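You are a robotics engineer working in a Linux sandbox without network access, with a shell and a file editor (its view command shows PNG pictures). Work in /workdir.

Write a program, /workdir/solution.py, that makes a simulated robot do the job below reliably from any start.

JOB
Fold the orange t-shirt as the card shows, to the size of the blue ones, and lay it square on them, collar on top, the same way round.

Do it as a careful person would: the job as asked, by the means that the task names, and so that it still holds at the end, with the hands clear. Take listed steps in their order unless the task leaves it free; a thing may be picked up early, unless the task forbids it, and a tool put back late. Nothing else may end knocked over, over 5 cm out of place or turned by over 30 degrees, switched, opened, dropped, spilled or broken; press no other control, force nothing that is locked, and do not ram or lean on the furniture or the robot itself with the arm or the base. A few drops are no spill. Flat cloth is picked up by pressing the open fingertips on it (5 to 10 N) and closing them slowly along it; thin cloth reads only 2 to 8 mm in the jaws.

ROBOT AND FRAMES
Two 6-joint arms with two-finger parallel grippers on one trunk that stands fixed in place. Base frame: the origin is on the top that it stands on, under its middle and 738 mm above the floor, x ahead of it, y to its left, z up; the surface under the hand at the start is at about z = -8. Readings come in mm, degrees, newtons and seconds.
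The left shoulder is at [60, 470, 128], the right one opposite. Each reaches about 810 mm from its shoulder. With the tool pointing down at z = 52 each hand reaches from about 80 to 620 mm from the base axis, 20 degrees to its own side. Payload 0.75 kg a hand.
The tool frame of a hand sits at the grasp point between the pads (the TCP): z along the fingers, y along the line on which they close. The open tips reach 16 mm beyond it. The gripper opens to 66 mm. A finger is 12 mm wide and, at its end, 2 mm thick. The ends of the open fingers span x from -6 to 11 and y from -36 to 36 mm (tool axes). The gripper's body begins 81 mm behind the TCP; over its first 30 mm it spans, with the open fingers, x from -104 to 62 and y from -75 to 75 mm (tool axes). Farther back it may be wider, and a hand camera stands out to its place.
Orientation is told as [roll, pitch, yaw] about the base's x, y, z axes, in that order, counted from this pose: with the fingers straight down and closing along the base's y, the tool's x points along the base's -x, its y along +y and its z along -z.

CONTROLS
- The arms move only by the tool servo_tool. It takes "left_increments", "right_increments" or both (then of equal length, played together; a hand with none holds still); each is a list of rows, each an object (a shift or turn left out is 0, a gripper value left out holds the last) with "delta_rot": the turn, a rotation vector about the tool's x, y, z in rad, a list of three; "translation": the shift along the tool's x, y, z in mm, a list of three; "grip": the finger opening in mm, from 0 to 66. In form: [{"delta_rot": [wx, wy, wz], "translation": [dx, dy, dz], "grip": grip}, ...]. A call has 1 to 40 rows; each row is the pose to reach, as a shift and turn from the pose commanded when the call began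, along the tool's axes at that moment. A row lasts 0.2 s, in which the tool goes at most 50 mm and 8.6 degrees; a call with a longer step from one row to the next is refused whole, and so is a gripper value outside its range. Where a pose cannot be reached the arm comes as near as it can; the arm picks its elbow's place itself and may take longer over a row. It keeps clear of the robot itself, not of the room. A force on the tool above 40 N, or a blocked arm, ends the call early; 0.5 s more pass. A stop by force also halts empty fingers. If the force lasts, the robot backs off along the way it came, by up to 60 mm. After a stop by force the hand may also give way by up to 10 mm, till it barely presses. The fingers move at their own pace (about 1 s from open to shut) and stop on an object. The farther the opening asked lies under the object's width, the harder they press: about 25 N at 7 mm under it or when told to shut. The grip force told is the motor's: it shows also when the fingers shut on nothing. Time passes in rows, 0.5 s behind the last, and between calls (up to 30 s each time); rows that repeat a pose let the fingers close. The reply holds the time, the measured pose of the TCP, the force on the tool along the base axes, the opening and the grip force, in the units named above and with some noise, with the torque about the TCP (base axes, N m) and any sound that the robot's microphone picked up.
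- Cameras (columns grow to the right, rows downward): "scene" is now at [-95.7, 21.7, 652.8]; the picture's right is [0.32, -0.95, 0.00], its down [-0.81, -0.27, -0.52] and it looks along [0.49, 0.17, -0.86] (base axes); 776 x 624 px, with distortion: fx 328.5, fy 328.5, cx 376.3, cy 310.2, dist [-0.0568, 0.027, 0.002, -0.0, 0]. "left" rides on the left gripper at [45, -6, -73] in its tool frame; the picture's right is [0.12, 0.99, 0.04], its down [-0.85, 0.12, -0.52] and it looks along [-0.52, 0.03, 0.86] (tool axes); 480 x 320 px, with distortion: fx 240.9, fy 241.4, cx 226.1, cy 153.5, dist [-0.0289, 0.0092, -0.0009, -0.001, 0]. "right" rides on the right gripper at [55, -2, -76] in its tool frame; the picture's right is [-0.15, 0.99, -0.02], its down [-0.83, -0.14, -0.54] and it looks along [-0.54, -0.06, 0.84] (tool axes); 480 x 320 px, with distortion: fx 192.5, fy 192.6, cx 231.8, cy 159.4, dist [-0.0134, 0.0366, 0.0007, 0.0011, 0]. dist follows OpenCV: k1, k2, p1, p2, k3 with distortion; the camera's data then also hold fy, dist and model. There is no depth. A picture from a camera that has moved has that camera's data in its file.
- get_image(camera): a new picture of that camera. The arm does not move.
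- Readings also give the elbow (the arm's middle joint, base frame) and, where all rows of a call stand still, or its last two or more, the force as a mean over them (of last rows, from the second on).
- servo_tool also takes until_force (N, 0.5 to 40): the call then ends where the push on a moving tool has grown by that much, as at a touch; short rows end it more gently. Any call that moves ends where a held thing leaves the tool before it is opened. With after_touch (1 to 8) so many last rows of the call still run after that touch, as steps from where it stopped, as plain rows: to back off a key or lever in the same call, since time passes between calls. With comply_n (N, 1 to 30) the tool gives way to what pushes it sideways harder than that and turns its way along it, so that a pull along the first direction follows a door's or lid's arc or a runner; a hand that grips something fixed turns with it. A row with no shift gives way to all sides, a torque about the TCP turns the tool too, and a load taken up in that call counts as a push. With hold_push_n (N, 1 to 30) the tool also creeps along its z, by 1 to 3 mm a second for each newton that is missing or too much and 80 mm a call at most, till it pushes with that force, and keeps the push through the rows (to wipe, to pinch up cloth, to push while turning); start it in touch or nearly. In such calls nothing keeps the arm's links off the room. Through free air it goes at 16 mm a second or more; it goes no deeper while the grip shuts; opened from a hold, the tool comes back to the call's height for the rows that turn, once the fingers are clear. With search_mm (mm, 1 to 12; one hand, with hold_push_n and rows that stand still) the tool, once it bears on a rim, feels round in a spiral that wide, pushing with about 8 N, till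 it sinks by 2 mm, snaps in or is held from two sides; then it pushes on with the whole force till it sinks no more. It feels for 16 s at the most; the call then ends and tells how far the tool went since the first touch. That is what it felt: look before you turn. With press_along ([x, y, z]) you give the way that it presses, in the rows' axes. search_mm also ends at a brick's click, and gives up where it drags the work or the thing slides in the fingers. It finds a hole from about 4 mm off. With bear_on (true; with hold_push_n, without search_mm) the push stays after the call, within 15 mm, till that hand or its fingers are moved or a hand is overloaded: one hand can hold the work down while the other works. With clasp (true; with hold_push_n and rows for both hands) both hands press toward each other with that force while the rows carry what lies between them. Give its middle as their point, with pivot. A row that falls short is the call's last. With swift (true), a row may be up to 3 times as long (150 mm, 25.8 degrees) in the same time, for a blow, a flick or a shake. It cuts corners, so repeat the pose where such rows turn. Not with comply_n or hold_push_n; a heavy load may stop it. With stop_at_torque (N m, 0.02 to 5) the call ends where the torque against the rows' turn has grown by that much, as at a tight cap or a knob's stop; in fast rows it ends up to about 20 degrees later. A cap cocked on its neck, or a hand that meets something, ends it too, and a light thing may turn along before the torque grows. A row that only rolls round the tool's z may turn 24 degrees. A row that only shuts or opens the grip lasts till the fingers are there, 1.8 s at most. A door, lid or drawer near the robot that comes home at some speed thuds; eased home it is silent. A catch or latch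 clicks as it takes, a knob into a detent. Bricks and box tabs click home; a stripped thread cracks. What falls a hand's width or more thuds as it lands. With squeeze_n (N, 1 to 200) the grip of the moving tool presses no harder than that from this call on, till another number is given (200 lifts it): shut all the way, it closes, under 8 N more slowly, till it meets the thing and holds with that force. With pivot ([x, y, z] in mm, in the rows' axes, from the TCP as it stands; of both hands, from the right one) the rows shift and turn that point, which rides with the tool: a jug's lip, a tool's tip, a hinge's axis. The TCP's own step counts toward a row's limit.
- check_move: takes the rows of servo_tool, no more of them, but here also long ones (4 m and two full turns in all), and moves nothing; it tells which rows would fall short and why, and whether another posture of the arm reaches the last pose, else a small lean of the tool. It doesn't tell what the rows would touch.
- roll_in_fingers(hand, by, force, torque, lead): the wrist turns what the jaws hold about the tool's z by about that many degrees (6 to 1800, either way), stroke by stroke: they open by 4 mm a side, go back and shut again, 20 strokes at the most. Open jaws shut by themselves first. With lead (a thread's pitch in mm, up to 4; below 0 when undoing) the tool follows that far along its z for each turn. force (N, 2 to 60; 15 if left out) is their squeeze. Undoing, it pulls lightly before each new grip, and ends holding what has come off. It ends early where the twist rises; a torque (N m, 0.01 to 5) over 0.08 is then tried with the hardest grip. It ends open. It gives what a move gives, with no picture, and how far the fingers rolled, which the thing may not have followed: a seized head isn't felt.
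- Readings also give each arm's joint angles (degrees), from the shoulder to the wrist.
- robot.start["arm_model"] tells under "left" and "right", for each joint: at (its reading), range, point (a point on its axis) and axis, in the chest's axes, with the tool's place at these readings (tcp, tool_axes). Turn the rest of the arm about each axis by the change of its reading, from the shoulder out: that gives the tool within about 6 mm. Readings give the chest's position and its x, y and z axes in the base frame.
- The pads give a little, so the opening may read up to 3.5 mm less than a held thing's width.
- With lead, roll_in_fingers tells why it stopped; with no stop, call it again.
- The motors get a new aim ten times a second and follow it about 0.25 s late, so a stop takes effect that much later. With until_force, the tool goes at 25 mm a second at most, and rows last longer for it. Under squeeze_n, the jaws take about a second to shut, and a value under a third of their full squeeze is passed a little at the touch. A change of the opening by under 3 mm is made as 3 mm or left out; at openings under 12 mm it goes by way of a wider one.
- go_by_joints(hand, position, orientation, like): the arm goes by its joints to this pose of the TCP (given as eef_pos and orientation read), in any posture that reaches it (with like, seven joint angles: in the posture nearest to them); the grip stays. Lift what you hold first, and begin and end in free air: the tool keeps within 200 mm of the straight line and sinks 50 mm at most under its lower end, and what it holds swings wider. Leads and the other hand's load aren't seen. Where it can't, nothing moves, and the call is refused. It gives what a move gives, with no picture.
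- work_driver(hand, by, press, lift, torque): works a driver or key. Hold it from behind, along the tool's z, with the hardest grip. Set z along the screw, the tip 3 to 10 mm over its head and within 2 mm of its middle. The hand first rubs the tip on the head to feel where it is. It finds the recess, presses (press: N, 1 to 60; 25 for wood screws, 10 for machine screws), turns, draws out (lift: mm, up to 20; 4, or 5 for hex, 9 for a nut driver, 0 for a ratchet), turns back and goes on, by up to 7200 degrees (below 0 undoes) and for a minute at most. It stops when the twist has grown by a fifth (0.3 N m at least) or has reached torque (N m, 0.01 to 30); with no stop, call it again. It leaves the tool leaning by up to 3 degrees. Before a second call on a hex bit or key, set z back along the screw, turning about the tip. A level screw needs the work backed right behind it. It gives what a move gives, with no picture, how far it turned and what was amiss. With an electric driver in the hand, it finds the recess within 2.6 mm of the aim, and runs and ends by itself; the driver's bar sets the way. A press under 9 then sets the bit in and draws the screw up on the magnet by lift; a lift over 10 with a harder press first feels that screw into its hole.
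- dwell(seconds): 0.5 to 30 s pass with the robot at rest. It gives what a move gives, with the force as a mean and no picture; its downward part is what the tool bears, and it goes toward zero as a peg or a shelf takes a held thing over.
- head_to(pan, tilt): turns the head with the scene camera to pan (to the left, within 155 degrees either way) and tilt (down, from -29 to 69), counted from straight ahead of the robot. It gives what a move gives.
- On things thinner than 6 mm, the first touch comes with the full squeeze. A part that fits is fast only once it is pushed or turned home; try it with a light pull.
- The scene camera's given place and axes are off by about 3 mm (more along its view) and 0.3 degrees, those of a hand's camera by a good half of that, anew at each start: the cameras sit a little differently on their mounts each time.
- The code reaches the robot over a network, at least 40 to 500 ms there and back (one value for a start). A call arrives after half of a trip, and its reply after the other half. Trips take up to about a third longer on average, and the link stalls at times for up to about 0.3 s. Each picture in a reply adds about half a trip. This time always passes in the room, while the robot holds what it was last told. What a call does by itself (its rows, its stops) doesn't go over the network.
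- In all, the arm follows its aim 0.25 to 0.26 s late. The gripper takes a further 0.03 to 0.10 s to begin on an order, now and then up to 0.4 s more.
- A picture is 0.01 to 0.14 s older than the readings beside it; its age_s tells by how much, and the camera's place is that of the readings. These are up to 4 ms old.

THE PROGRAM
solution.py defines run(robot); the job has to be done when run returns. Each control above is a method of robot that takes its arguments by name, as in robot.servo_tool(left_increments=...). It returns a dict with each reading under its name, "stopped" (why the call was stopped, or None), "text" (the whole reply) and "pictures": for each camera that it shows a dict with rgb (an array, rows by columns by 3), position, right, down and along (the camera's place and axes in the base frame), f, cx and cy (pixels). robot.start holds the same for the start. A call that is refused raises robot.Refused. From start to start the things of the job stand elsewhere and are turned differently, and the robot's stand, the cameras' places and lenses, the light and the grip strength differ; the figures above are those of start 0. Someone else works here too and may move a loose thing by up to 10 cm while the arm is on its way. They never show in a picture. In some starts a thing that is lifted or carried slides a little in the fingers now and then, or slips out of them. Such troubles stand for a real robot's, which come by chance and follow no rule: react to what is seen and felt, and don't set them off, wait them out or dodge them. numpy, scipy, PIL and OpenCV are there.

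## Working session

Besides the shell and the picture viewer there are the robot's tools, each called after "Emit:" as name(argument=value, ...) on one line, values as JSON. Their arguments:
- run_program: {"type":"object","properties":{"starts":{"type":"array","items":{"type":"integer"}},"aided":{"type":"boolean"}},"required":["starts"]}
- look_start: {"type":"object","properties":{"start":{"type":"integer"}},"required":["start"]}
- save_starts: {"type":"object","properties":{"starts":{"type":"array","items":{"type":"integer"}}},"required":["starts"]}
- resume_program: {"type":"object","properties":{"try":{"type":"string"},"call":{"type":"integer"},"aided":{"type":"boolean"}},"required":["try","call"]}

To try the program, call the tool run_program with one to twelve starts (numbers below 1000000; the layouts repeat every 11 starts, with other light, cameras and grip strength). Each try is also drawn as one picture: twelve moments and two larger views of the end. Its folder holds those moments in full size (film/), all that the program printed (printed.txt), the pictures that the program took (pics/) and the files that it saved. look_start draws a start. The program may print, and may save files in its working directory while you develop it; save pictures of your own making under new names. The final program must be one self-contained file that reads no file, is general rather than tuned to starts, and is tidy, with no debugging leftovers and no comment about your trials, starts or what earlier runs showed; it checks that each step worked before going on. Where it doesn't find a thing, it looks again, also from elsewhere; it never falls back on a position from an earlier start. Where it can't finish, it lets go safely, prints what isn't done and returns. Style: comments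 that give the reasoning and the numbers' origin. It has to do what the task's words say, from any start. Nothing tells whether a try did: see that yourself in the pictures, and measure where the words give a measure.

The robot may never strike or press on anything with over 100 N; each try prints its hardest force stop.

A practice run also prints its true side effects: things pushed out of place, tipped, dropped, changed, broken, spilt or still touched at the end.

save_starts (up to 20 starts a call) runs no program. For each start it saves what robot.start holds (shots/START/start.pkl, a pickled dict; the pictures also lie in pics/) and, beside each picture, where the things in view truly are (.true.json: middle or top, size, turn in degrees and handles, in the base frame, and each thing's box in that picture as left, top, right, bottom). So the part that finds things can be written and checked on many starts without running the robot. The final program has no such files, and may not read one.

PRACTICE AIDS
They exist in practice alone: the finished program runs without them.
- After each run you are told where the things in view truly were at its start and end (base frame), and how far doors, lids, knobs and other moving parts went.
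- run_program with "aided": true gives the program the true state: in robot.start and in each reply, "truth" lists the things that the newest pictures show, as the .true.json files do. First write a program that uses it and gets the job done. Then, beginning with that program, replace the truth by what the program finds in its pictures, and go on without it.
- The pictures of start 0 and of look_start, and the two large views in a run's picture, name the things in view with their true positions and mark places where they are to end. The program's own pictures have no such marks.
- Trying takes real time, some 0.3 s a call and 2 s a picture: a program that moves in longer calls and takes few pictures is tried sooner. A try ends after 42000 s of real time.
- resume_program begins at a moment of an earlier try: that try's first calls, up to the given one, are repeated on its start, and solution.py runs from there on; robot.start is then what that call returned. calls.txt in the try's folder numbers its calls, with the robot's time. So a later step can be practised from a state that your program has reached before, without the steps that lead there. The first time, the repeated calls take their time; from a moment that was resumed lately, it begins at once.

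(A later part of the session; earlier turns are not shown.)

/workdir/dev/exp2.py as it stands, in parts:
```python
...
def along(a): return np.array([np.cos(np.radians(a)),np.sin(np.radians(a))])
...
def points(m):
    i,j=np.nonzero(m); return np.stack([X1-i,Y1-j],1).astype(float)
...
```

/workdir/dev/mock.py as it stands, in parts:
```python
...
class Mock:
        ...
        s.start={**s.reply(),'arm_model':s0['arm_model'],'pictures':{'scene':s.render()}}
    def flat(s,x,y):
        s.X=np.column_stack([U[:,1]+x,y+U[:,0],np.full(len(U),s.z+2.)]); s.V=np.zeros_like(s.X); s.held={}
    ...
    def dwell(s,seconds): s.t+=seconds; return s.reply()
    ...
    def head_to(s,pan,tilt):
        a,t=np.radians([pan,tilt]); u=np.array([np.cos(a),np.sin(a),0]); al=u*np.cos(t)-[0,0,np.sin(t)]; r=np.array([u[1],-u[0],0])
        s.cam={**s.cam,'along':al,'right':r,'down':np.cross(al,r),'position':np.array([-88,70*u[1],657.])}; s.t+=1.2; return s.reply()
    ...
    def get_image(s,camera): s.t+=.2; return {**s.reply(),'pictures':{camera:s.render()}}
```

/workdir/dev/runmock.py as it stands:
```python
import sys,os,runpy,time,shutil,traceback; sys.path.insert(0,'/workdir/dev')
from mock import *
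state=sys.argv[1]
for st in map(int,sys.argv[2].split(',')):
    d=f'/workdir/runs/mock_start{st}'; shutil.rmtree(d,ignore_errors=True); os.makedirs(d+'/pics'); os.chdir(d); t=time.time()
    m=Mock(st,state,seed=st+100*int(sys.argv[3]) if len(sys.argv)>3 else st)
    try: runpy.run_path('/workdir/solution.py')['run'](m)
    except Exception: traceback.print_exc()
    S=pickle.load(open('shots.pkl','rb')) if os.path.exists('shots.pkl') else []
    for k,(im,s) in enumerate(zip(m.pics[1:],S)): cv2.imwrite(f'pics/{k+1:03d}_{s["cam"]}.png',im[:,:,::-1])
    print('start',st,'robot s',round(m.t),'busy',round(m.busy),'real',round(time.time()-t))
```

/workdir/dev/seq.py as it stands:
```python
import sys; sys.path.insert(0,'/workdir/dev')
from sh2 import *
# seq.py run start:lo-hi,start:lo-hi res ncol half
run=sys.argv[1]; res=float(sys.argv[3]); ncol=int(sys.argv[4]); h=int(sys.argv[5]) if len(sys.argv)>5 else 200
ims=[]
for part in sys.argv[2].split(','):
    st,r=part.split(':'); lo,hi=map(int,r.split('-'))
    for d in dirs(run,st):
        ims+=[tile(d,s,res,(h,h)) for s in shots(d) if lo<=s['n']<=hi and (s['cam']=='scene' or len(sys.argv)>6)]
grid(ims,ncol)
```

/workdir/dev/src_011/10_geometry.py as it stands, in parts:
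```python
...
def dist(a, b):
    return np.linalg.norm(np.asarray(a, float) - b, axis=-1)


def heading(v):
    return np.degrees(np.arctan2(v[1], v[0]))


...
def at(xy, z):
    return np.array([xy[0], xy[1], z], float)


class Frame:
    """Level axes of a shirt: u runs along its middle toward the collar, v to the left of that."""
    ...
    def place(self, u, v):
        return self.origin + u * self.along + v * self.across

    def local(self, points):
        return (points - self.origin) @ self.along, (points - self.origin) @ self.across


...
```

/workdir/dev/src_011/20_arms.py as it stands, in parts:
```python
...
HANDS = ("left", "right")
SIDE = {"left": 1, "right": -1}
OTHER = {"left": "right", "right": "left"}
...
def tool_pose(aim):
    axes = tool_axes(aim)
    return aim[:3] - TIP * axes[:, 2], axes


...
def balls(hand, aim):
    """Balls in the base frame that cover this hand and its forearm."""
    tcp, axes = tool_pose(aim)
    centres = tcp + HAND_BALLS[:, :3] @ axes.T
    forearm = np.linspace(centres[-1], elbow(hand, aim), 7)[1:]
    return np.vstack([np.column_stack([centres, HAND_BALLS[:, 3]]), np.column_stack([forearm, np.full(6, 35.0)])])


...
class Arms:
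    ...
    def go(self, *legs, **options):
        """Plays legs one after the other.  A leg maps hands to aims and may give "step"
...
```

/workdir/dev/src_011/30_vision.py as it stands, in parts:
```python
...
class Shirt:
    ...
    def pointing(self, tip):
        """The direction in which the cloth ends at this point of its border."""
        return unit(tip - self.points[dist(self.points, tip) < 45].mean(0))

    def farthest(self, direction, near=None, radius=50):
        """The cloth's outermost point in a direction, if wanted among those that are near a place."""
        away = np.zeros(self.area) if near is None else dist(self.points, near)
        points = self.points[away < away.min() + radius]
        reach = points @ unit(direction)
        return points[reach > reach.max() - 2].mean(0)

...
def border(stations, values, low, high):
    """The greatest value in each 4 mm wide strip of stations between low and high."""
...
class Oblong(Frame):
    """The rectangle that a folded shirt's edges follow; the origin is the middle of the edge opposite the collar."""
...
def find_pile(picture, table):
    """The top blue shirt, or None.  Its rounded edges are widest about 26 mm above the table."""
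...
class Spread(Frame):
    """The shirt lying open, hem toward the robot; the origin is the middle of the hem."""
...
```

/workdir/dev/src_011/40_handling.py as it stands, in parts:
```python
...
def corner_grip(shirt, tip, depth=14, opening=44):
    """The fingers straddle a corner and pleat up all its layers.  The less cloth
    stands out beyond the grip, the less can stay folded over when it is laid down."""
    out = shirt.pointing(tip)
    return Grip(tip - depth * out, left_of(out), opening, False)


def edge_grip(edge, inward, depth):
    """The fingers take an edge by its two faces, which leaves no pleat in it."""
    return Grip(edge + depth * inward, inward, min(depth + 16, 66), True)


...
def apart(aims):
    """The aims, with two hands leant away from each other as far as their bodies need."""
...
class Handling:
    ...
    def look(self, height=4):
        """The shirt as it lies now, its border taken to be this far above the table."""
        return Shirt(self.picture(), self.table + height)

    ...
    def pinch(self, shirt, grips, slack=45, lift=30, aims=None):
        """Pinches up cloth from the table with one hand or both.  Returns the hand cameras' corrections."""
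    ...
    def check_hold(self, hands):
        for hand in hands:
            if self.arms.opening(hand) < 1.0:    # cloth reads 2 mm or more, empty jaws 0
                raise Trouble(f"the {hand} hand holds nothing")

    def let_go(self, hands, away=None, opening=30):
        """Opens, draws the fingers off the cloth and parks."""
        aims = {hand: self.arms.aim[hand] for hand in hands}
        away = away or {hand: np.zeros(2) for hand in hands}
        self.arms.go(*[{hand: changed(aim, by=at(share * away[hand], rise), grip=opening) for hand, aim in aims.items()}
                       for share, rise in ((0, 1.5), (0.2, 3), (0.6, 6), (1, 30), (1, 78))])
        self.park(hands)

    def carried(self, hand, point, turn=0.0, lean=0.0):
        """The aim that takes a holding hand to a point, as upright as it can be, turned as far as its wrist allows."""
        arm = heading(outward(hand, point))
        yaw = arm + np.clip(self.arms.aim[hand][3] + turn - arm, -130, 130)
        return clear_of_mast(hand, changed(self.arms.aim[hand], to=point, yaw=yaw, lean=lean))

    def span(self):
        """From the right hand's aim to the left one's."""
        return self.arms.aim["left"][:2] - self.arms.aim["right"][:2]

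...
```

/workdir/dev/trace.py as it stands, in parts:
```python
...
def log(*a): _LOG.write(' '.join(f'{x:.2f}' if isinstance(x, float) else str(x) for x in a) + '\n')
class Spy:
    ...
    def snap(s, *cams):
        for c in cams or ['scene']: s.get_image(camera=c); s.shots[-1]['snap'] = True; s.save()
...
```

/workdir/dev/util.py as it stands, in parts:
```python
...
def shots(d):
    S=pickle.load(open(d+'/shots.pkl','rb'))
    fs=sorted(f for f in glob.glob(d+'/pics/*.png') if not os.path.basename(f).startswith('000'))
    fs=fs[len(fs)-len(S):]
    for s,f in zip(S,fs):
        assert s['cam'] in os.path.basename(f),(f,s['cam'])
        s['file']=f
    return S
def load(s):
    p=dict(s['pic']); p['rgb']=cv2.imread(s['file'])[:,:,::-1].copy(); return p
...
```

View /workdir/pics/a.png

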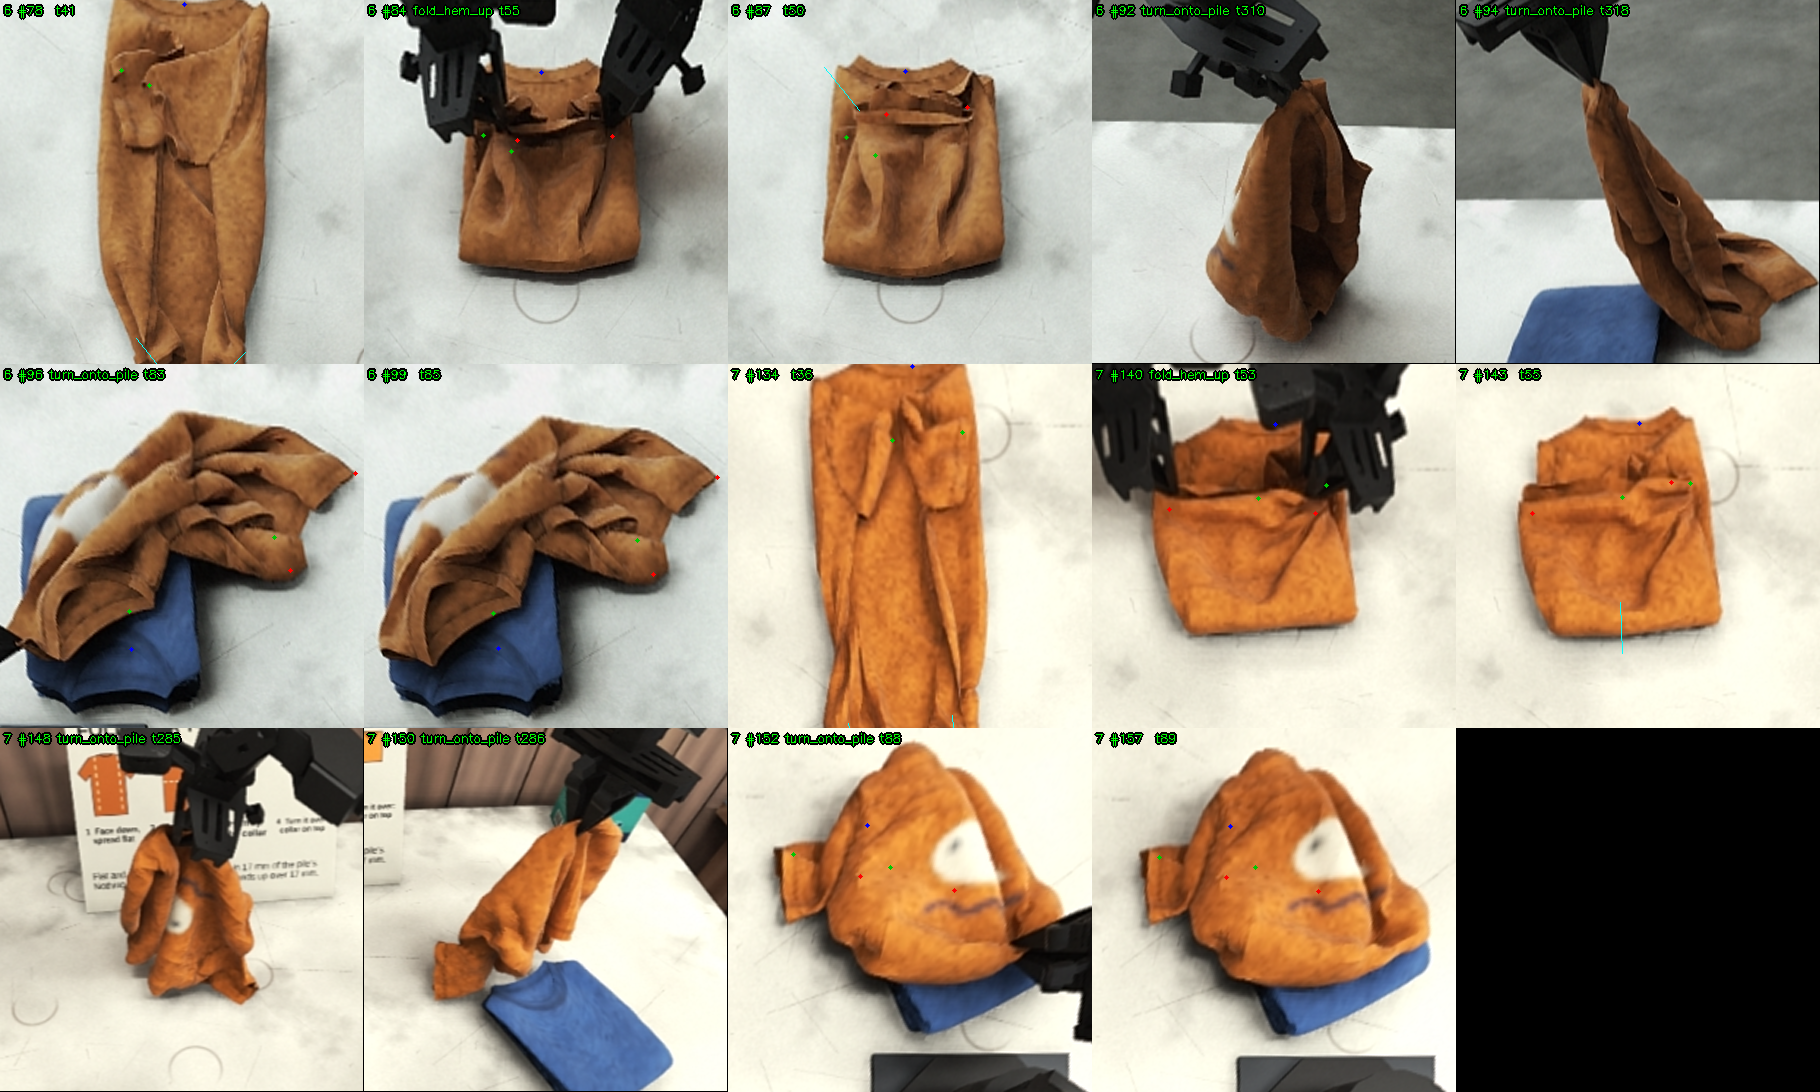

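```bash
cd /workdir && cat > solution.py <<'E'
import time
def run(robot):
    a=time.time(); robot.dwell(seconds=3); robot.get_image(camera='scene'); print(a%10000,time.time()%10000)
E
```

```text
(no output)
```

Emit:
resume_program(try="011_start6", call=2, aided=true)

```text
start 6: the program ran to its end; ended at 8 s after 2 calls; force stops 0; side effects: none; picture: runs/012_start6/film.png
truly, at the start (base frame, mm): orange t-shirt middle [270.0, 3.0, 24.0], its own corners (two of the hem, then the upper outer ends) [[277.0, 54.0, -3.0], [289.0, -11.0, -4.0], [312.0, -75.0, -3.0], [217.0, 57.0, -3.0]], the middle of its top edge [270.0, -54.0, 17.0], 20% lying open; folded blue t-shirt middle [293.0, 385.0, 25.0]; folded blue t-shirt middle [287.0, 390.0, 5.0]
truly, at the end (base frame, mm): orange t-shirt middle [270.0, 3.0, 24.0], its own corners (two of the hem, then the upper outer ends) [[277.0, 54.0, -3.0], [289.0, -11.0, -4.0], [312.0, -75.0, -3.0], [217.0, 57.0, -3.0]], the middle of its top edge [270.0, -54.0, 17.0], 20% lying open; folded blue t-shirt middle [293.0, 385.0, 25.0]; folded blue t-shirt middle [287.0, 390.0, 5.0]
3198.7359392642975 3201.913613319397
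```

Emit:
resume_program(try="011_start7", call=2, aided=true)

```text
start 7: the program ran to its end; ended at 8 s after 2 calls; force stops 0; side effects: none; picture: runs/013_start7/film.png
truly, at the start (base frame, mm): orange t-shirt middle [252.0, 54.0, 23.0], its own corners (two of the hem, then the upper outer ends) [[249.0, 2.0, -5.0], [232.0, 66.0, -5.0], [205.0, 128.0, -5.0], [309.0, 4.0, -5.0]], the middle of its top edge [248.0, 111.0, 16.0], 20% lying open; folding card middle [693.0, -21.0, 127.0], turned -84.0 degrees; folded blue t-shirt middle [310.0, -434.0, 24.0]; folded blue t-shirt middle [318.0, -436.0, 4.0]
truly, at the end (base frame, mm): orange t-shirt middle [252.0, 54.0, 23.0], its own corners (two of the hem, then the upper outer ends) [[249.0, 2.0, -5.0], [232.0, 66.0, -5.0], [205.0, 128.0, -5.0], [309.0, 4.0, -5.0]], the middle of its top edge [248.0, 111.0, 16.0], 20% lying open; folded blue t-shirt middle [310.0, -434.0, 24.0]; folded blue t-shirt middle [318.0, -436.0, 4.0]; flower pot middle [636.0, 605.0, 40.0], turned -32.0 degrees
3223.0663256645203 3226.2372336387634
```

```bash
cd /workdir && python3 dev/seq.py 011 6:62-78,7:117-134,9:71-87 1.05 5 240; sed -n '/^62 /,/^87 /p' runs/011_start6/log.txt | cut -c1-230;  sed -n '/^87 /,/^93 /p' runs/011_start9/log.txt | cut -c1-230
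```

```text
62 t=None r=1323 get_i [[128, -167, -3], [107, 150, -1], [408, 194, -3], [440, -242, 7], [525, 1, -3]] open 0.92 top 28.0
63 t=130.0 r=1326 servo fold_side.pinch.hover | l [467.2 185.2 23.4 -33.6 -3.3 -3.7 39. ] g0 F[ 2 -2 4] | r [117. 142.9 23.9 129.7 -15.2 17.5 35.5] g0 F[1 2 4]
64 t=None r=1328 get_i fold_side.pinch.correction
   note [-11.  -3.] [467.4 180.5]
65 t=None r=1329 get_i fold_side.pinch.correction
   note [-11.  10.] [116.3 144.5]
66 t=133.2 r=1378 servo fold_side.pinch | l [444.3 164.5 -4. -33.5 -3.6 -3.3 2.3] g32 F[-7 4 -1] | r [114.5 155.1 2.2 129.2 -15.3 18.9 3.3] g30 F[ 0 -14 4]
fold [-0.  0.] 81.48 68.98 [True, False]
67 t=135.7 r=1425 servo fold_side | l [445. 17.8 8.3 -33.8 5.5 -6.3 2.2] g33 F[-11 14 1] | r [107.9 39.3 3.4 130.2 -5.8 -3.1 3.3] g30 F[ 2 18 4]
68 t=137.4 r=1455 servo fold_side.let_go | l [447. 5.6 67.9 -33.7 8.5 -10. 24.2] g0 F[ 11 -15 -2] | r [105.6 21.9 67.8 130.3 -6.2 -4.6 24.3] g0 F[ 0 0 -7]
69 t=141.5 r=1462 servo fold_side.let_go.park | l [301.2 438.8 226.3 -0.1 -0.7 -0.2 50.2] g0 F[ 7 -1 3] | r [ 296.7 -438.7 223.7 0.5 -0.7 -0.1 50.3] g0 F[-6 -1 -6]
70 t=None r=1463 get_i [[113, -159, -3], [105, 29, 10], [432, 69, 16], [428, -235, 8], [513, 11, -3]] open 0.7 top 27.0
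71 t=146.3 r=1468 servo fold_side.pinch.hover | l [ 119.6 -148.8 23.1 -137.2 -17.7 -15.4 34.2] g0 F[ 0 -2 4] | r [ 429. -239.9 28.4 20.6 -2.3 4.4 38.3] g0 F[2 1 4]
72 t=None r=1470 get_i fold_side.pinch.correction
   note [-2.  4.] [ 428.7 -238.2]
73 t=None r=1470 get_i fold_side.pinch.correction
   note [-4. -8.] [ 119.5 -150.7]
74 t=149.6 r=1517 servo fold_side.pinch | l [ 125.3 -157.5 -7.8 -136.7 -17.5 -15.8 2.6] g33 F[1 1 1] | r [ 416.4 -220.1 -1.1 20.5 -2.8 3.8 2.4] g33 F[-8 -6 -2]
fold [ 0. -0.] 128.13 51.62 [True, False]
75 t=152.6 r=1575 servo fold_side | l [ 112.3 -75. -2.6 -137.3 -0.1 -0.4 2.6] g34 F[ 1 -13 0] | r [410.4 22.2 8.2 20.7 5.8 8.5 2.4] g33 F[-12 -16 2]
76 t=154.2 r=1610 servo fold_side.let_go | l [ 112.1 -63.6 66.4 -137.4 -0.2 0.6 23.6] g0 F[ 0 -3 -6] | r [413. 34.1 65.4 20.6 8.6 12.1 24.4] g0 F[ 1 0 -7]
77 t=158.5 r=1621 servo fold_side.let_go.park | l [297.7 440.5 225.2 -0.5 -0.7 0. 49.7] g0 F[-6 1 -6] | r [ 300.1 -439.3 226.4 0.1 -0.8 0.1 50. ] g0 F[6 1 1]
78 t=None r=1622 get_i [[97, -73, 9], [108, 25, 12], [438, 62, 16], [421, 32, 18], [510, -7, -2]] open 0.46 top 36.0
strip 177.09 411.62 -1.22
79 t=162.6 r=1626 servo fold_hem_up.pinch.hover | l [125.7 34.7 30.2 -98. -4.4 -31. 43.7] g0 F[ 1 -1 4] | r [112.2 -59. 33. 59.2 16. 27.1 44. ] g0 F[0 2 5]
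80 t=None r=1628 get_i fold_hem_up.pinch.correction
   note [0. 9.] [125.7  32.5]
81 t=None r=1630 get_i fold_hem_up.pinch.correction
   note [-8.  0.] [111.2 -58.9]
82 t=166.2 r=1684 servo fold_hem_up.pinch | l [130.4 40.6 1.2 -97.1 -3.6 -31.4 3.7] g33 F[ 4 -8 -3] | r [ 97.3 -59.1 0.5 60.9 15.4 27.5 1.5] g21 F[-2 10 -6]
83 t=170.5 r=1765 servo fold_hem_up | l [405.2 38.6 16.9 -97.8 1.6 -22. 3.7] g32 F[-9 7 3] | r [409.3 -66.4 17.2 59.8 -1.4 19.3 1.5] g20 F[-12 -8 0]
84 t=None r=1769 get_i fold_hem_up [[408, -77, 32], [403, 27, 38], [409, 65, 11], [391, 34, 4], [478, 1, -3]] open 0.28 top 50.0
85 t=172.3 r=1804 servo fold_hem_up.let_go | l [420.6 36.5 78. -97.5 1.2 -21.4 25.7] g0 F[ 1 -2 -7] | r [421.3 -67.5 80.2 60. -2.4 18.6 26.5] g0 F[ 0 0 -6]
86 t=175.8 r=1814 servo fold_hem_up.let_go.park | l [301.3 440. 225.6 -0.6 -0.7 -0.1 49.7] g0 F[ 8 -2 4] | r [ 301.2 -440.6 227. 0.1 -0.7 0.1 50.1] g0 F[9 1 3]
87 t=None r=1815 get_i [[440, -68, 42], [432, 22, 29], [407, 66, 12], [387, 34, 9], [479, 1, -3]] open 0.28 top 45.0
87 t=None r=1951 get_i [[136, -99, 6], [131, -28, 21], [456, -38, 11], [429, -54, 26], [534, -41, -1]] open 0.43 top 51.0
strip 152.85 404.24 3.41
88 t=202.0 r=1954 servo fold_hem_up.pinch.hover | l [132.8 16.9 30.5 -46.1 0. 0.7 44.9] g0 F[ 0 -2 4] | r [ 140.9 -138.9 36.3 53.5 14. 19. 44.9] g0 F[1 2 4]
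89 t=None r=1955 get_i fold_hem_up.pinch.correction
   note [ 9. 12.] [132.8  16.2]
90 t=None r=1957 get_i fold_hem_up.pinch.correction
   note [  6. -11.] [ 140.1 -139.6]
91 t=205.2 r=1978 servo fold_hem_up.pinch | l [144.7 25.5 -0.2 -45.9 0.2 -0.4 8. ] g0 F[-1 7 0] | r [ 147.5 -151.7 1.1 53.8 14.7 19.4 7.8] g2 F[ 1 -3 -1]
   TEXT ['stopped in row 6 (right hand): the force on the tool passed its limit at 44 N (the readings are from after the stop); the commanded pose is now the measured one']
TROUBLE stopped in row 6 (right hand): the force on the tool passed its limit at 44 N (the readings are from after the stop); the commanded pose is now the measured one
92 t=207.0 r=2005 servo let_go | l [143.7 29.2 67.9 -45.8 0.2 0.9 29.9] g0 F[ 0 0 -6] | r [ 147.5 -155. 73.1 54.2 14.4 18.5 29.8] g0 F[ 0 1 -6]
93 t=210.6 r=2008 servo let_go.park | l [295.2 440.2 225.9 -0.2 -0.5 -0.9 51. ] g0 F[-7 0 -6] | r [ 296.7 -438.2 225.3 0.1 -0.5 0.6 50.3] g0 F[-6 0 -6]
```

View /workdir/pics/a.png

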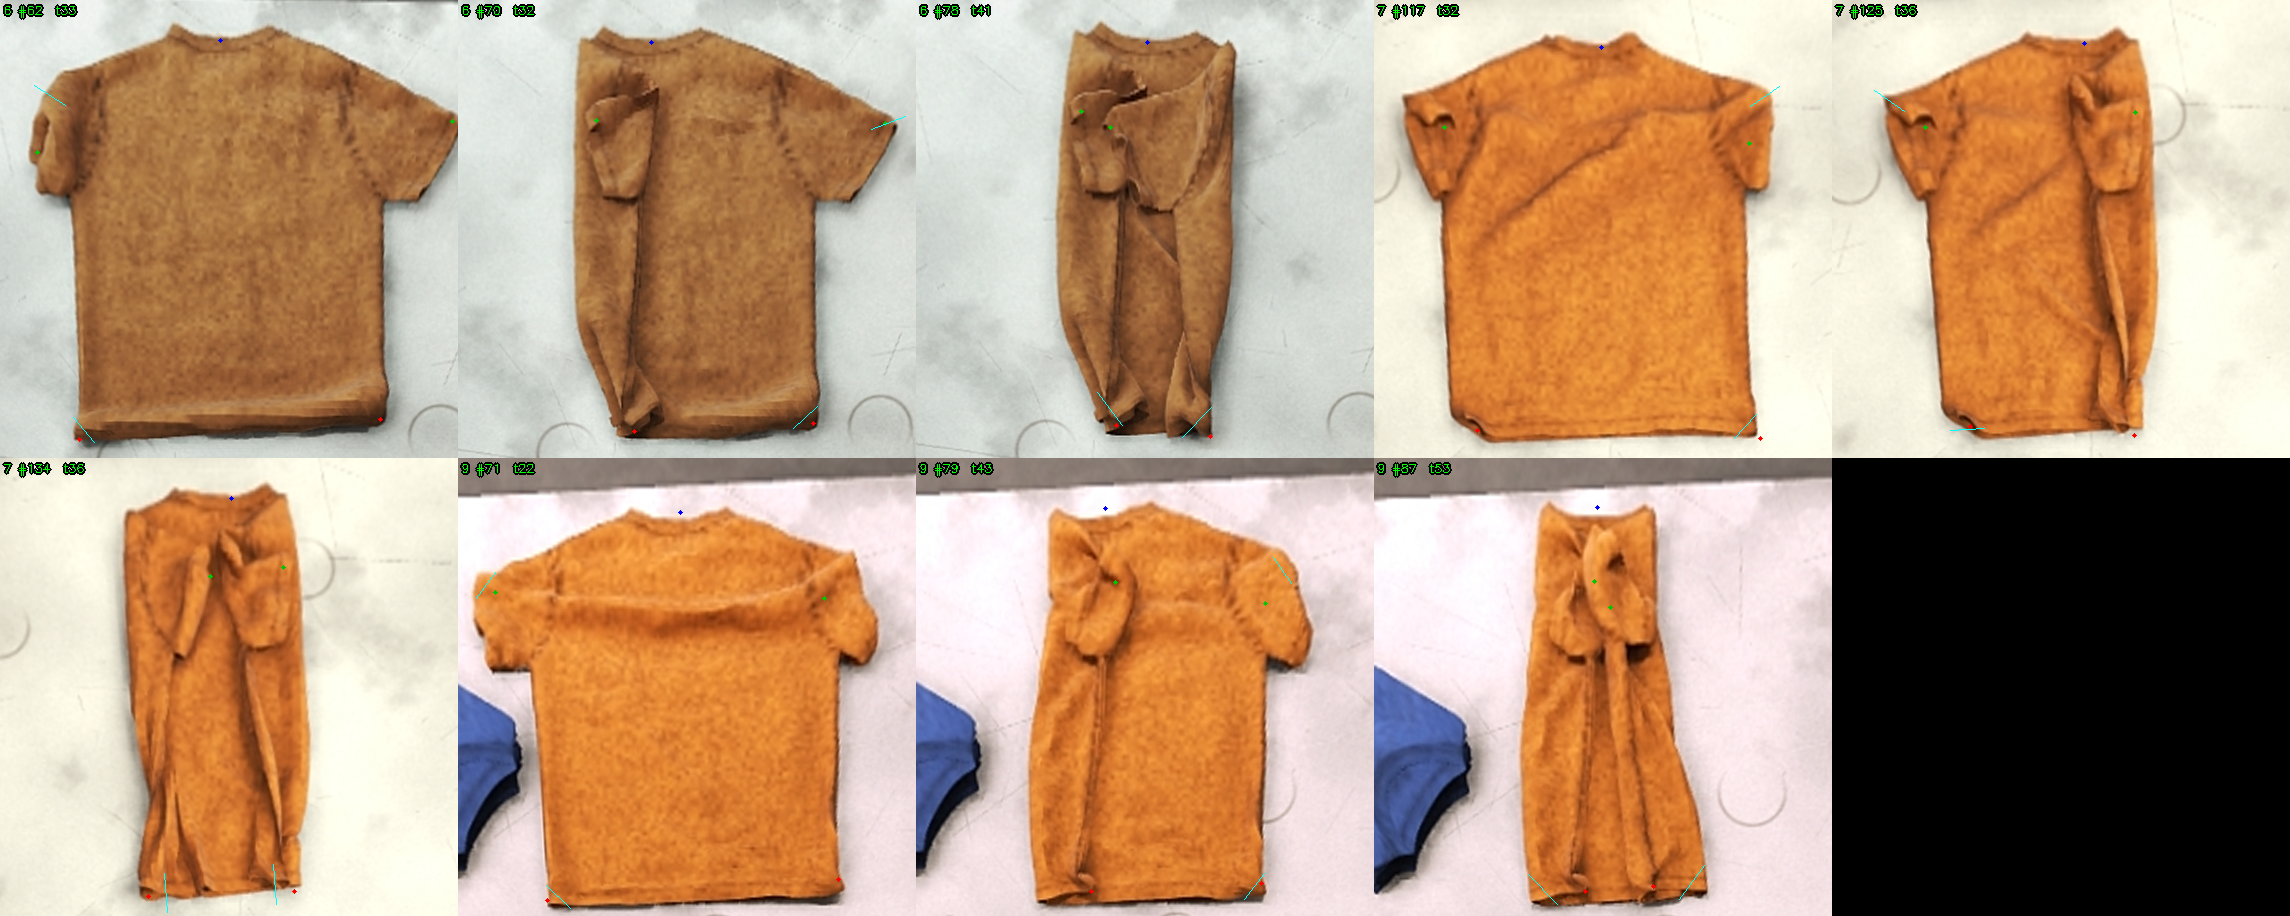

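```bash
cd /workdir && cat > dev/res.py <<'E'
# res.py TRY CALL body.py : builds solution.py that restores the job state of that moment and runs body(job, robot)
import sys,pickle,glob,numpy as np
tr,call,body=sys.argv[1],int(sys.argv[2]),sys.argv[3]
S=pickle.load(open(f'/workdir/runs/{tr}/shots.pkl','rb'))
s=min(S,key=lambda s:abs(s['n']-call)); assert s['n']==call,[x['n'] for x in S]
def plain(v):
    if isinstance(v,dict): return {k:plain(x) for k,x in v.items()}
    return v.tolist() if hasattr(v,'tolist') else v
src=''.join(open(f).read() for f in sorted(glob.glob('/workdir/src/*.py'))+['/workdir/dev/trace.py',body])
src+=f'''
def run(robot):
    robot = Spy(robot); robot.n = {call}; job = robot.job = Job(robot)
    vars(job).update({plain(s['job'])!r})
    job.arms.aim = {{h: np.array(v) for h, v in {plain(s['st'])!r}.items()}}; job.arms.unsure = set()
    if hasattr(robot.r, 'restore'): robot.r.restore(job, tool_pose)
    try: body(job, robot)
    except Trouble as e: log('TROUBLE', e); robot.snap()
'''
open('/workdir/solution.py','w').write(src)
E
python3 - <<'E'
p='/workdir/dev/mock.py'; s=open(p).read()
s=s.replace("    def flat(s,x,y):",'''    def restore(s,job,tool_pose):
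        s.head_to(0,54); s.flat(110,job.lane)
        for h,a in job.arms.aim.items(): s.pose[h]=tool_pose(a); s.grip[h]=a[6]
    def flat(s,x,y):''')
open(p,'w').write(s)
p='/workdir/src/40_handling.py'; s=open(p).read()
s=s.replace('''    def span(self):''','''    def tilted(self, hand, point, lean, turn=0.0, ground=0.0):
        """Like carried, with as much of a lean as keeps the hand's body above the ground."""
        for share in np.linspace(1, 0, 11):
            aim = self.carried(hand, point, turn, share * lean)
            body = balls(hand, aim)[4:]
            if (body[:, 2] - body[:, 3]).min() > self.floor[hand] + ground + 18:
                break
        return aim

    def span(self):''')
open(p,'w').write(s)
E
cat > src/60_folding.py <<'E'
# ---------------------------------------------------------------------------
# Steps 2 to 4 of the card.
# ---------------------------------------------------------------------------


class Folding(Spreading):
    def sweep(self, points, z, lean=0.0, step=32, turn=0.0):
        """A leg that takes holding hands to points at a height above the table."""
        return {**apart({hand: self.tilted(hand, at(point, self.floor[hand] + z), lean, turn)
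                         for hand, point in points.items()}), "step": step}

    def fold_side(self, shirt, spread, side):
        """Folds one side in by its sleeve and its corner of the hem; the edge stays taut between the hands."""
        arms, inward = self.arms, -side * spread.across
        corner, sleeve = shirt.farthest(-inward - spread.along), shirt.farthest(0.6 * spread.along - inward)
        sleeve_hand = "left" if side > 0 else "right"
        hem_hand = OTHER[sleeve_hand]
        grips = {sleeve_hand: edge_grip(sleeve, -shirt.pointing(sleeve), 22), hem_hand: corner_grip(shirt, corner, 11, 34)}
        shifts = self.pinch(shirt, grips, slack=60, lift=14)
        self.robot.snap(*HANDS)  #DEV
        # The first fold is also the chance to draw the shirt to where both hands reach its other side.
        drag = -inward * (np.clip(abs(spread.origin[1]) - 50, 0, 60) if side != self.side else 0)
        half = self.pile.width / 2
        hinges, radii = {}, {}
        for hand, grip in grips.items():
            radii[hand] = side * spread.local(grip.point)[1] - half
            hinges[hand] = grip.point + shifts[hand] + drag + radii[hand] * inward
        log('fold', drag, *radii.values(), [g.scoop for g in grips.values()])  #DEV

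        def leg(across, up, rest, lean):
            return {**apart({hand: self.tilted(hand, at(
                hinges[hand] + inward * (across * radii[hand] - max(across, 0) * 20) - spread.along * 6 * (hand == hem_hand),
                self.floor[hand] + up * radii[hand] + rest + (5 if hand == sleeve_hand else 0)),
                -inward * lean * (1 if hand == hem_hand else 0.3)) for hand in HANDS}), "step": 32}

        arms.go(leg(-0.75, 0.5, 35, 35), leg(0, 0.75, 28, 70))
        self.robot.snap()  #DEV
        arms.go(leg(0.9, 0.2, 32, 70), leg(1, 0, 20, 60))
        self.robot.snap('scene', hem_hand)  #DEV
        self.check_hold(HANDS)
        self.let_go(HANDS, away={hand: 20 * inward for hand in HANDS}, opening=24)
        spread.origin = spread.origin + drag

    def end_grips(self, shirt, oblong, end, depth):
        """Grips of both hands on one end of an oblong (1 at the collar, -1 opposite), a little in from its corners."""
        u, v = oblong.local(shirt.points)
        u, grips = end * u, {}
        for side in (1, -1):
            out = np.median(border(u, side * v, u.max() - 60, u.max() - 25)) - 24
            edge = oblong.place(end * np.median(border(side * v, u, out - 10, out + 10)), side * out)
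            grips["left" if side * oblong.along[0] > 0 else "right"] = edge_grip(edge, -end * oblong.along, depth)
        return grips

    def fold_hem_up(self, shirt, along):
        arms, strip = self.arms, Oblong(shirt.points, along)
        log('strip', strip.width, strip.length, heading(strip.along))  #DEV
        grips = self.end_grips(shirt, strip, -1, 26)
        shifts = self.pinch(shirt, grips, slack=45, lift=14)
        self.robot.snap(*HANDS)  #DEV
        apart_by = dist(grips["left"].point, grips["right"].point) + 8

        def leg(frame, u, z, lean=0):
            return self.sweep({hand: frame.place(u, SIDE[hand] * apart_by / 2) + shifts[hand] for hand in HANDS},
                              z, -lean * frame.along)

        arms.go(leg(strip, 45, 120), leg(strip, 50, 215), leg(strip, 120, 195))
        self.check_hold(HANDS)
        lying = self.look().points
        lying = Oblong(lying[strip.local(lying)[0] > strip.local(lying)[0].max() - 70], strip.along)
        collar = Frame(lying.place(lying.length, 0), strip.along)
        log('collar', collar.origin, strip.local(collar.origin))  #DEV
        collar = Frame(np.array(self.robot.T['neck'][:2]) + 4 * strip.along, strip.along)  #DEV
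        arms.go(leg(collar, -130, 135, 10), leg(collar, -55, 65, 20), leg(collar, -28, 28, 20))
        self.robot.snap()  #DEV
        self.let_go(HANDS, away={hand: 25 * strip.along for hand in HANDS}, opening=26)

    def turn_over(self, shirt, along):
        arms, packet = self.arms, Oblong(shirt.points, along)
        log('packet', packet.width, packet.length, heading(packet.along))  #DEV
        grips = self.end_grips(shirt, packet, 1, 40)
        shifts = self.pinch(shirt, grips, slack=30, lift=14)
        self.robot.snap('scene', *HANDS)  #DEV
        apart_by = dist(grips["left"].point, grips["right"].point) + 6

        def leg(u, z, lean=0):
            return self.sweep({hand: packet.place(u, SIDE[hand] * apart_by / 2) + shifts[hand] for hand in HANDS},
                              z, lean * packet.along)

        arms.go(leg(packet.length - 50, 120), leg(packet.length - 50, 225))
        self.robot.snap()  #DEV
        arms.go(leg(packet.length - 70, 180, 15), leg(packet.length - 140, 120, 30))
        self.robot.snap()  #DEV
        arms.go(leg(packet.length - 220, 50, 45), leg(packet.length - 250, 16, 45))
        self.robot.snap()  #DEV
        self.let_go(HANDS, away={hand: -40 * packet.along for hand in HANDS}, opening=40)


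Job = Folding
E
cat > dev/b1.py <<'E'
def body(job, robot):
    shirt = job.look(); job.pile = find_pile(shirt.picture, job.table); spread = Spread(shirt)
    job.fold_side(shirt, spread, -job.side)
    job.fold_side(job.look(), spread, job.side)
    job.fold_hem_up(job.look(8), spread.along)
    job.turn_over(job.look(14), spread.along)
    job.look(14)
E
python3 dev/res.py 011_start6 62 dev/b1.py && python3 dev/runmock.py down 6 && cut -c1-200 runs/mock_start6/log.txt
```

```text
start 6 robot s 70 busy 22 real 4
63 t=1.4 r=0 get_i body [[110, -150, -2], [110, 150, -2], [445, 228, -2], [445, -228, -2], [530, 0, -2]] open 0.5 top -2.0
64 t=5.6 r=0 servo fold_side.pinch.hover | l [443.9 222.9 28.8 -17.7 -1.5 -4.8 38. ] g0 F[0 0 4] | r [118.6 140.7 29.8 135.3 -17.1 16.9 34. ] g0 F[0 0 4]
65 t=5.8 r=0 get_i fold_side.pinch.correction
   note [1. 0.] [443.9 222.9]
66 t=6.0 r=0 get_i fold_side.pinch.correction
   note [1. 0.] [118.6 140.7]
67 t=8.6 r=1 servo body.fold_side.pinch | l [438.8 204.7 5.8 -17.7 -1.5 -4.8 4. ] g20 F[0 0 4] | r [119.9 140.8 4.4 135.3 -17.1 16.9 4. ] g20 F[0 0 4]
68 t=8.8 r=1 get_i body.fold_side
69 t=9.0 r=1 get_i body.fold_side
fold [0. 0.] 116.57 51.33 [True, False]
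70 t=10.6 r=1 servo body.fold_side | l [436.9 88.2 114.9 -17.7 9.9 11.1 4. ] g20 F[0 0 4] | r [115.2 89.4 62.6 135.3 -8.9 49.9 4. ] g20 F[0 0 4]
71 t=10.8 r=1 get_i body.fold_side [[110, -150, -2], [115, 89, 67], [426, 100, 107], [445, -228, -2], [530, 0, -2]] open 0.5 top 119.0
72 t=12.4 r=1 servo body.fold_side | l [435.7 -7.8 19.8 -17.7 16.2 -2.4 4. ] g20 F[0 0 4] | r [115.9 57.5 15.8 135.3 -11.7 42.6 4. ] g20 F[0 0 4]
73 t=12.6 r=1 get_i body.fold_side [[110, -150, -2], [116, 58, 20], [435, -5, 4], [445, -228, -2], [530, 0, -2]] open 0.5 top 24.0
74 t=12.8 r=1 get_i body.fold_side
75 t=14.2 r=1 servo body.fold_side.let_go | l [438.3 -28.3 97.8 -17.7 21. -8.8 24. ] g0 F[0 0 4] | r [113.2 38.1 93.8 135.3 -11.7 42.6 24. ] g0 F[0 0 4]
76 t=18.4 r=1 servo fold_side.let_go.park | l [300. 440. 230. -0. -0. -0. 50.] g0 F[0 0 4] | r [ 300. -440. 230. 0. -0. 0. 50.] g0 F[0 0 4]
77 t=18.6 r=1 get_i body [[110, -150, -2], [116, 58, 20], [435, -5, 4], [445, -228, -2], [530, 0, -2]] open 0.5 top 24.0
78 t=22.8 r=1 servo fold_side.pinch.hover | l [ 119.2 -140.2 28.8 -134.3 -16.8 -17.2 34. ] g0 F[0 0 4] | r [ 444.6 -223.2 29.8 18.6 -1.6 4.7 38. ] g0 F[0 0 4]
79 t=23.0 r=1 get_i fold_side.pinch.correction
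   note [0. 0.] [ 444.6 -223.2]
80 t=23.2 r=1 get_i fold_side.pinch.correction
   note [0. 0.] [ 119.2 -140.2]
81 t=25.8 r=1 servo body.fold_side.pinch | l [ 119.2 -140.2 3.4 -134.3 -16.8 -17.2 4. ] g20 F[0 0 4] | r [ 438.5 -205.1 6.8 18.6 -1.6 4.7 4. ] g20 F[0 0 4]
82 t=26.0 r=1 get_i body.fold_side
83 t=26.2 r=1 get_i body.fold_side
fold [-0. -0.] 114.29 50.55 [True, False]
84 t=27.8 r=1 servo body.fold_side | l [ 113.4 -89.7 60.7 -134.3 -8. -49.1 4. ] g20 F[0 0 4] | r [439. -90.9 114.5 18.6 9.8 -11.1 4. ] g20 F[0 0 4]
85 t=28.0 r=1 get_i body.fold_side [[113, -90, 65], [125, 70, -2], [441, -6, -2], [450, -89, 102], [530, 0, -2]] open 0.5 top 119.0
86 t=29.6 r=2 servo body.fold_side | l [ 113.5 -59.1 14.8 -134.3 -10.3 -43.4 4. ] g20 F[0 0 4] | r [439.3 3.4 20.8 18.6 16.2 2.3 4. ] g20 F[0 0 4]
87 t=29.8 r=2 get_i body.fold_side [[114, -59, 19], [125, 70, -2], [441, -6, -2], [448, -2, 7], [530, 0, -2]] open 0.5 top 25.0
88 t=30.0 r=2 get_i body.fold_side
89 t=31.4 r=2 servo body.fold_side.let_go | l [ 113.6 -39.1 92.8 -134.3 -10.3 -43.4 24. ] g0 F[0 0 4] | r [439.4 23.4 98.8 18.6 19.8 7. 24. ] g0 F[0 0 4]
90 t=35.6 r=2 servo fold_side.let_go.park | l [300. 440. 230. -0. 0. -0. 50.] g0 F[0 0 4] | r [ 300. -440. 230. 0. -0. 0. 50.] g0 F[0 0 4]
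91 t=35.8 r=2 get_i body [[114, -59, 19], [125, 70, -2], [441, -6, -2], [448, -2, 7], [530, 0, -2]] open 0.5 top 25.0
strip 191.00 422.00 0.01
92 t=39.0 r=2 servo fold_hem_up.pinch.hover | l [112. 70. 32.8 -90. 5. -24. 42. ] g0 F[0 0 4] | r [111. -71.5 33.8 90. 5. 24. 42. ] g0 F[0 0 4]
93 t=39.2 r=2 get_i fold_hem_up.pinch.correction
   note [0. 0.] [112.  70.]
94 t=39.4 r=2 get_i fold_hem_up.pinch.correction
   note [0. 0.] [111.  -71.5]
95 t=42.0 r=2 servo body.fold_hem_up.pinch | l [133. 67.2 6.5 -90. 5. -24. 4. ] g20 F[0 0 4] | r [132. -68.7 7.5 90. 5. 24. 4. ] g20 F[0 0 4]
96 t=42.2 r=2 get_i body.fold_hem_up
97 t=42.4 r=2 get_i body.fold_hem_up
98 t=44.8 r=2 servo body.fold_hem_up | l [227.5 69.3 189.8 -90. 0. -20. 4. ] g20 F[0 0 4] | r [227.5 -68.3 190.8 90. -0. 20. 4. ] g20 F[0 0 4]
99 t=45.0 r=2 get_i body.fold_hem_up [[225, -69, 164], [227, 69, 194], [405, -25, -2], [407, -2, -2], [501, 1, -2]] open 0.5 top 195.0
collar [496.7  20.7] (np.float64(389.23821824516386), np.float64(20.146486864119552))
100 t=47.8 r=3 servo body.fold_hem_up | l [477. 69.8 22.8 -90. -6.9 -20.4 4. ] g20 F[0 0 4] | r [477. -67.8 23.8 90. -7. 20.4 4. ] g20 F[0 0 4]
101 t=48.0 r=3 get_i body.fold_hem_up [[467, -69, -2], [477, 70, 27], [405, -25, -2], [407, -2, -2], [501, 1, -2]] open 0.5 top 28.0
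102 t=49.4 r=3 servo body.fold_hem_up.let_go | l [502. 75.8 100.8 -90. -5.4 -21.7 26. ] g0 F[0 0 4] | r [502. -73.8 101.8 90. -5.5 21.7 26. ] g0 F[0 0 4]
103 t=52.4 r=3 servo fold_hem_up.let_go.park | l [300. 440. 230. -0. 0. -0. 50.] g0 F[0 0 4] | r [ 300. -440. 230. 0. -0. 0. 50.] g0 F[0 0 4]
104 t=52.6 r=3 get_i body [[467, -69, -2], [477, 70, 27], [405, -25, -2], [407, -2, -2], [501, 1, -2]] open 0.5 top 28.0
packet 182.50 217.53 0.16
105 t=55.8 r=3 servo turn_over.pinch.hover | l [480. 67.6 38.8 -89.8 -5. -16. 56. ] g0 F[0 0 4] | r [480. -66. 39.8 90.2 -5.1 32. 56. ] g0 F[0 0 4]
106 t=56.0 r=3 get_i turn_over.pinch.correction
   note [1. 0.] [480.   67.6]
107 t=56.2 r=3 get_i turn_over.pinch.correction
   note [0. 0.] [480. -66.]
108 t=58.8 r=3 servo body.turn_over.pinch | l [453. 67.5 4. -89.8 -5. -16. 4. ] g20 F[0 0 4] | r [452. -66. 4.9 90.2 -5.1 32. 4. ] g20 F[0 0 4]
109 t=59.0 r=3 get_i body.turn_over [[465, -63, -2], [469, 61, 0], [405, -25, -2], [407, -2, -2], [499, 1, -2]] open 0.5 top 20.0
110 t=59.2 r=3 get_i body.turn_over
111 t=59.4 r=3 get_i body.turn_over
112 t=61.4 r=3 servo body.turn_over | l [446.3 71.3 219.8 -89.8 11.1 -23.5 4. ] g20 F[0 0 4] | r [445.7 -68.2 220.8 90.2 12.5 25. 4. ] g20 F[0 0 4]
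113 t=61.6 r=3 get_i body.turn_over [[450, -77, 164], [444, 75, 206], [424, 67, 80], [443, -88, 70], [449, 10, 171]] open 0.5 top 225.0
114 t=63.2 r=3 servo body.turn_over | l [356.3 71.1 114.8 -89.8 29.9 -23.9 4. ] g20 F[0 0 4] | r [355.7 -68.5 115.8 90.2 30.1 24.1 4. ] g20 F[0 0 4]
115 t=63.4 r=3 get_i body.turn_over [[360, -76, 59], [352, 71, 101], [381, 69, -2], [393, -85, -2], [360, 10, 66]] open 0.5 top 120.0
116 t=65.0 r=3 servo body.turn_over | l [246.3 70.8 10.8 -89.8 35.5 -23.9 4. ] g20 F[0 0 4] | r [245.7 -68.8 11.8 90.2 35.1 22.3 4. ] g20 F[0 0 4]
117 t=65.2 r=3 get_i body.turn_over [[297, -78, -2], [257, 69, -1], [376, 60, -2], [383, -87, -2], [287, 8, -2]] open 0.5 top 23.0
118 t=66.8 r=3 servo body.turn_over.let_go | l [206.3 70.6 88.8 -89.8 35.5 -23.9 40. ] g0 F[0 0 4] | r [205.7 -68.9 89.8 90.2 35.1 22.3 40. ] g0 F[0 0 4]
119 t=69.8 r=4 servo turn_over.let_go.park | l [300. 440. 230. -0. -0. -0. 50.] g0 F[0 0 4] | r [ 300. -440. 230. 0. 0. 0. 50.] g0 F[0 0 4]
120 t=70.0 r=4 get_i body [[297, -78, -2], [257, 69, -1], [376, 60, -2], [383, -87, -2], [287, 8, -2]] open 0.5 top 23.0
```

Emit:
resume_program(try="011_start6", call=62, aided=true)

```text
start 6: the program crashed; ended at 126 s after 0 calls; force stops 0; side effects: none; picture: runs/014_start6/film.png
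truly, at the start (base frame, mm): orange t-shirt middle [270.0, 3.0, 24.0], its own corners (two of the hem, then the upper outer ends) [[277.0, 54.0, -3.0], [289.0, -11.0, -4.0], [312.0, -75.0, -3.0], [217.0, 57.0, -3.0]], the middle of its top edge [270.0, -54.0, 17.0], 20% lying open; folded blue t-shirt middle [293.0, 385.0, 25.0]; folded blue t-shirt middle [287.0, 390.0, 5.0]
truly, at the end (base frame, mm): orange t-shirt middle [328.0, -7.0, 0.0], its own corners (two of the hem, then the upper outer ends) [[128.0, -167.0, -3.0], [107.0, 150.0, -1.0], [408.0, 194.0, -3.0], [440.0, -242.0, 7.0]], the middle of its top edge [525.0, 1.0, -3.0], 92% lying open; folded blue t-shirt middle [293.0, 385.0, 25.0]; folded blue t-shirt middle [287.0, 390.0, 5.0]
Traceback (most recent call last):
  File "solution.py", line 1013, in run
    if hasattr(robot.r, 'restore'): robot.r.restore(job, tool_pose)
                                    ~~~~~~~~~~~~~~~^^^^^^^^^^^^^^^^
TypeError: Robot.__getattr__.<locals>.call() takes 0 positional arguments but 2 were given
```

```bash
cd /workdir && sed -i "s/if hasattr(robot.r, 'restore')/if type(robot.r).__name__ == 'Mock'/" dev/res.py && python3 dev/res.py 011_start6 62 dev/b1.py
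```

```text
(no output)
```

Emit:
resume_program(try="011_start6", call=62, aided=true)

```text
start 6: the program ran to its end; ended at 206 s after 60 calls; force stops 0; side effects: none; picture: runs/015_start6/film.png
truly, at the start (base frame, mm): orange t-shirt middle [270.0, 3.0, 24.0], its own corners (two of the hem, then the upper outer ends) [[277.0, 54.0, -3.0], [289.0, -11.0, -4.0], [312.0, -75.0, -3.0], [217.0, 57.0, -3.0]], the middle of its top edge [270.0, -54.0, 17.0], 20% lying open; folded blue t-shirt middle [293.0, 385.0, 25.0]; folded blue t-shirt middle [287.0, 390.0, 5.0]
truly, at the end (base frame, mm): orange t-shirt middle [278.0, 24.0, 13.0], its own corners (two of the hem, then the upper outer ends) [[321.0, 152.0, 7.0], [188.0, 64.0, 14.0], [254.0, 74.0, 11.0], [266.0, 34.0, 8.0]], the middle of its top edge [176.0, 42.0, 11.0], 26% lying open; folded blue t-shirt middle [293.0, 385.0, 25.0]; folded blue t-shirt middle [287.0, 390.0, 5.0]
```

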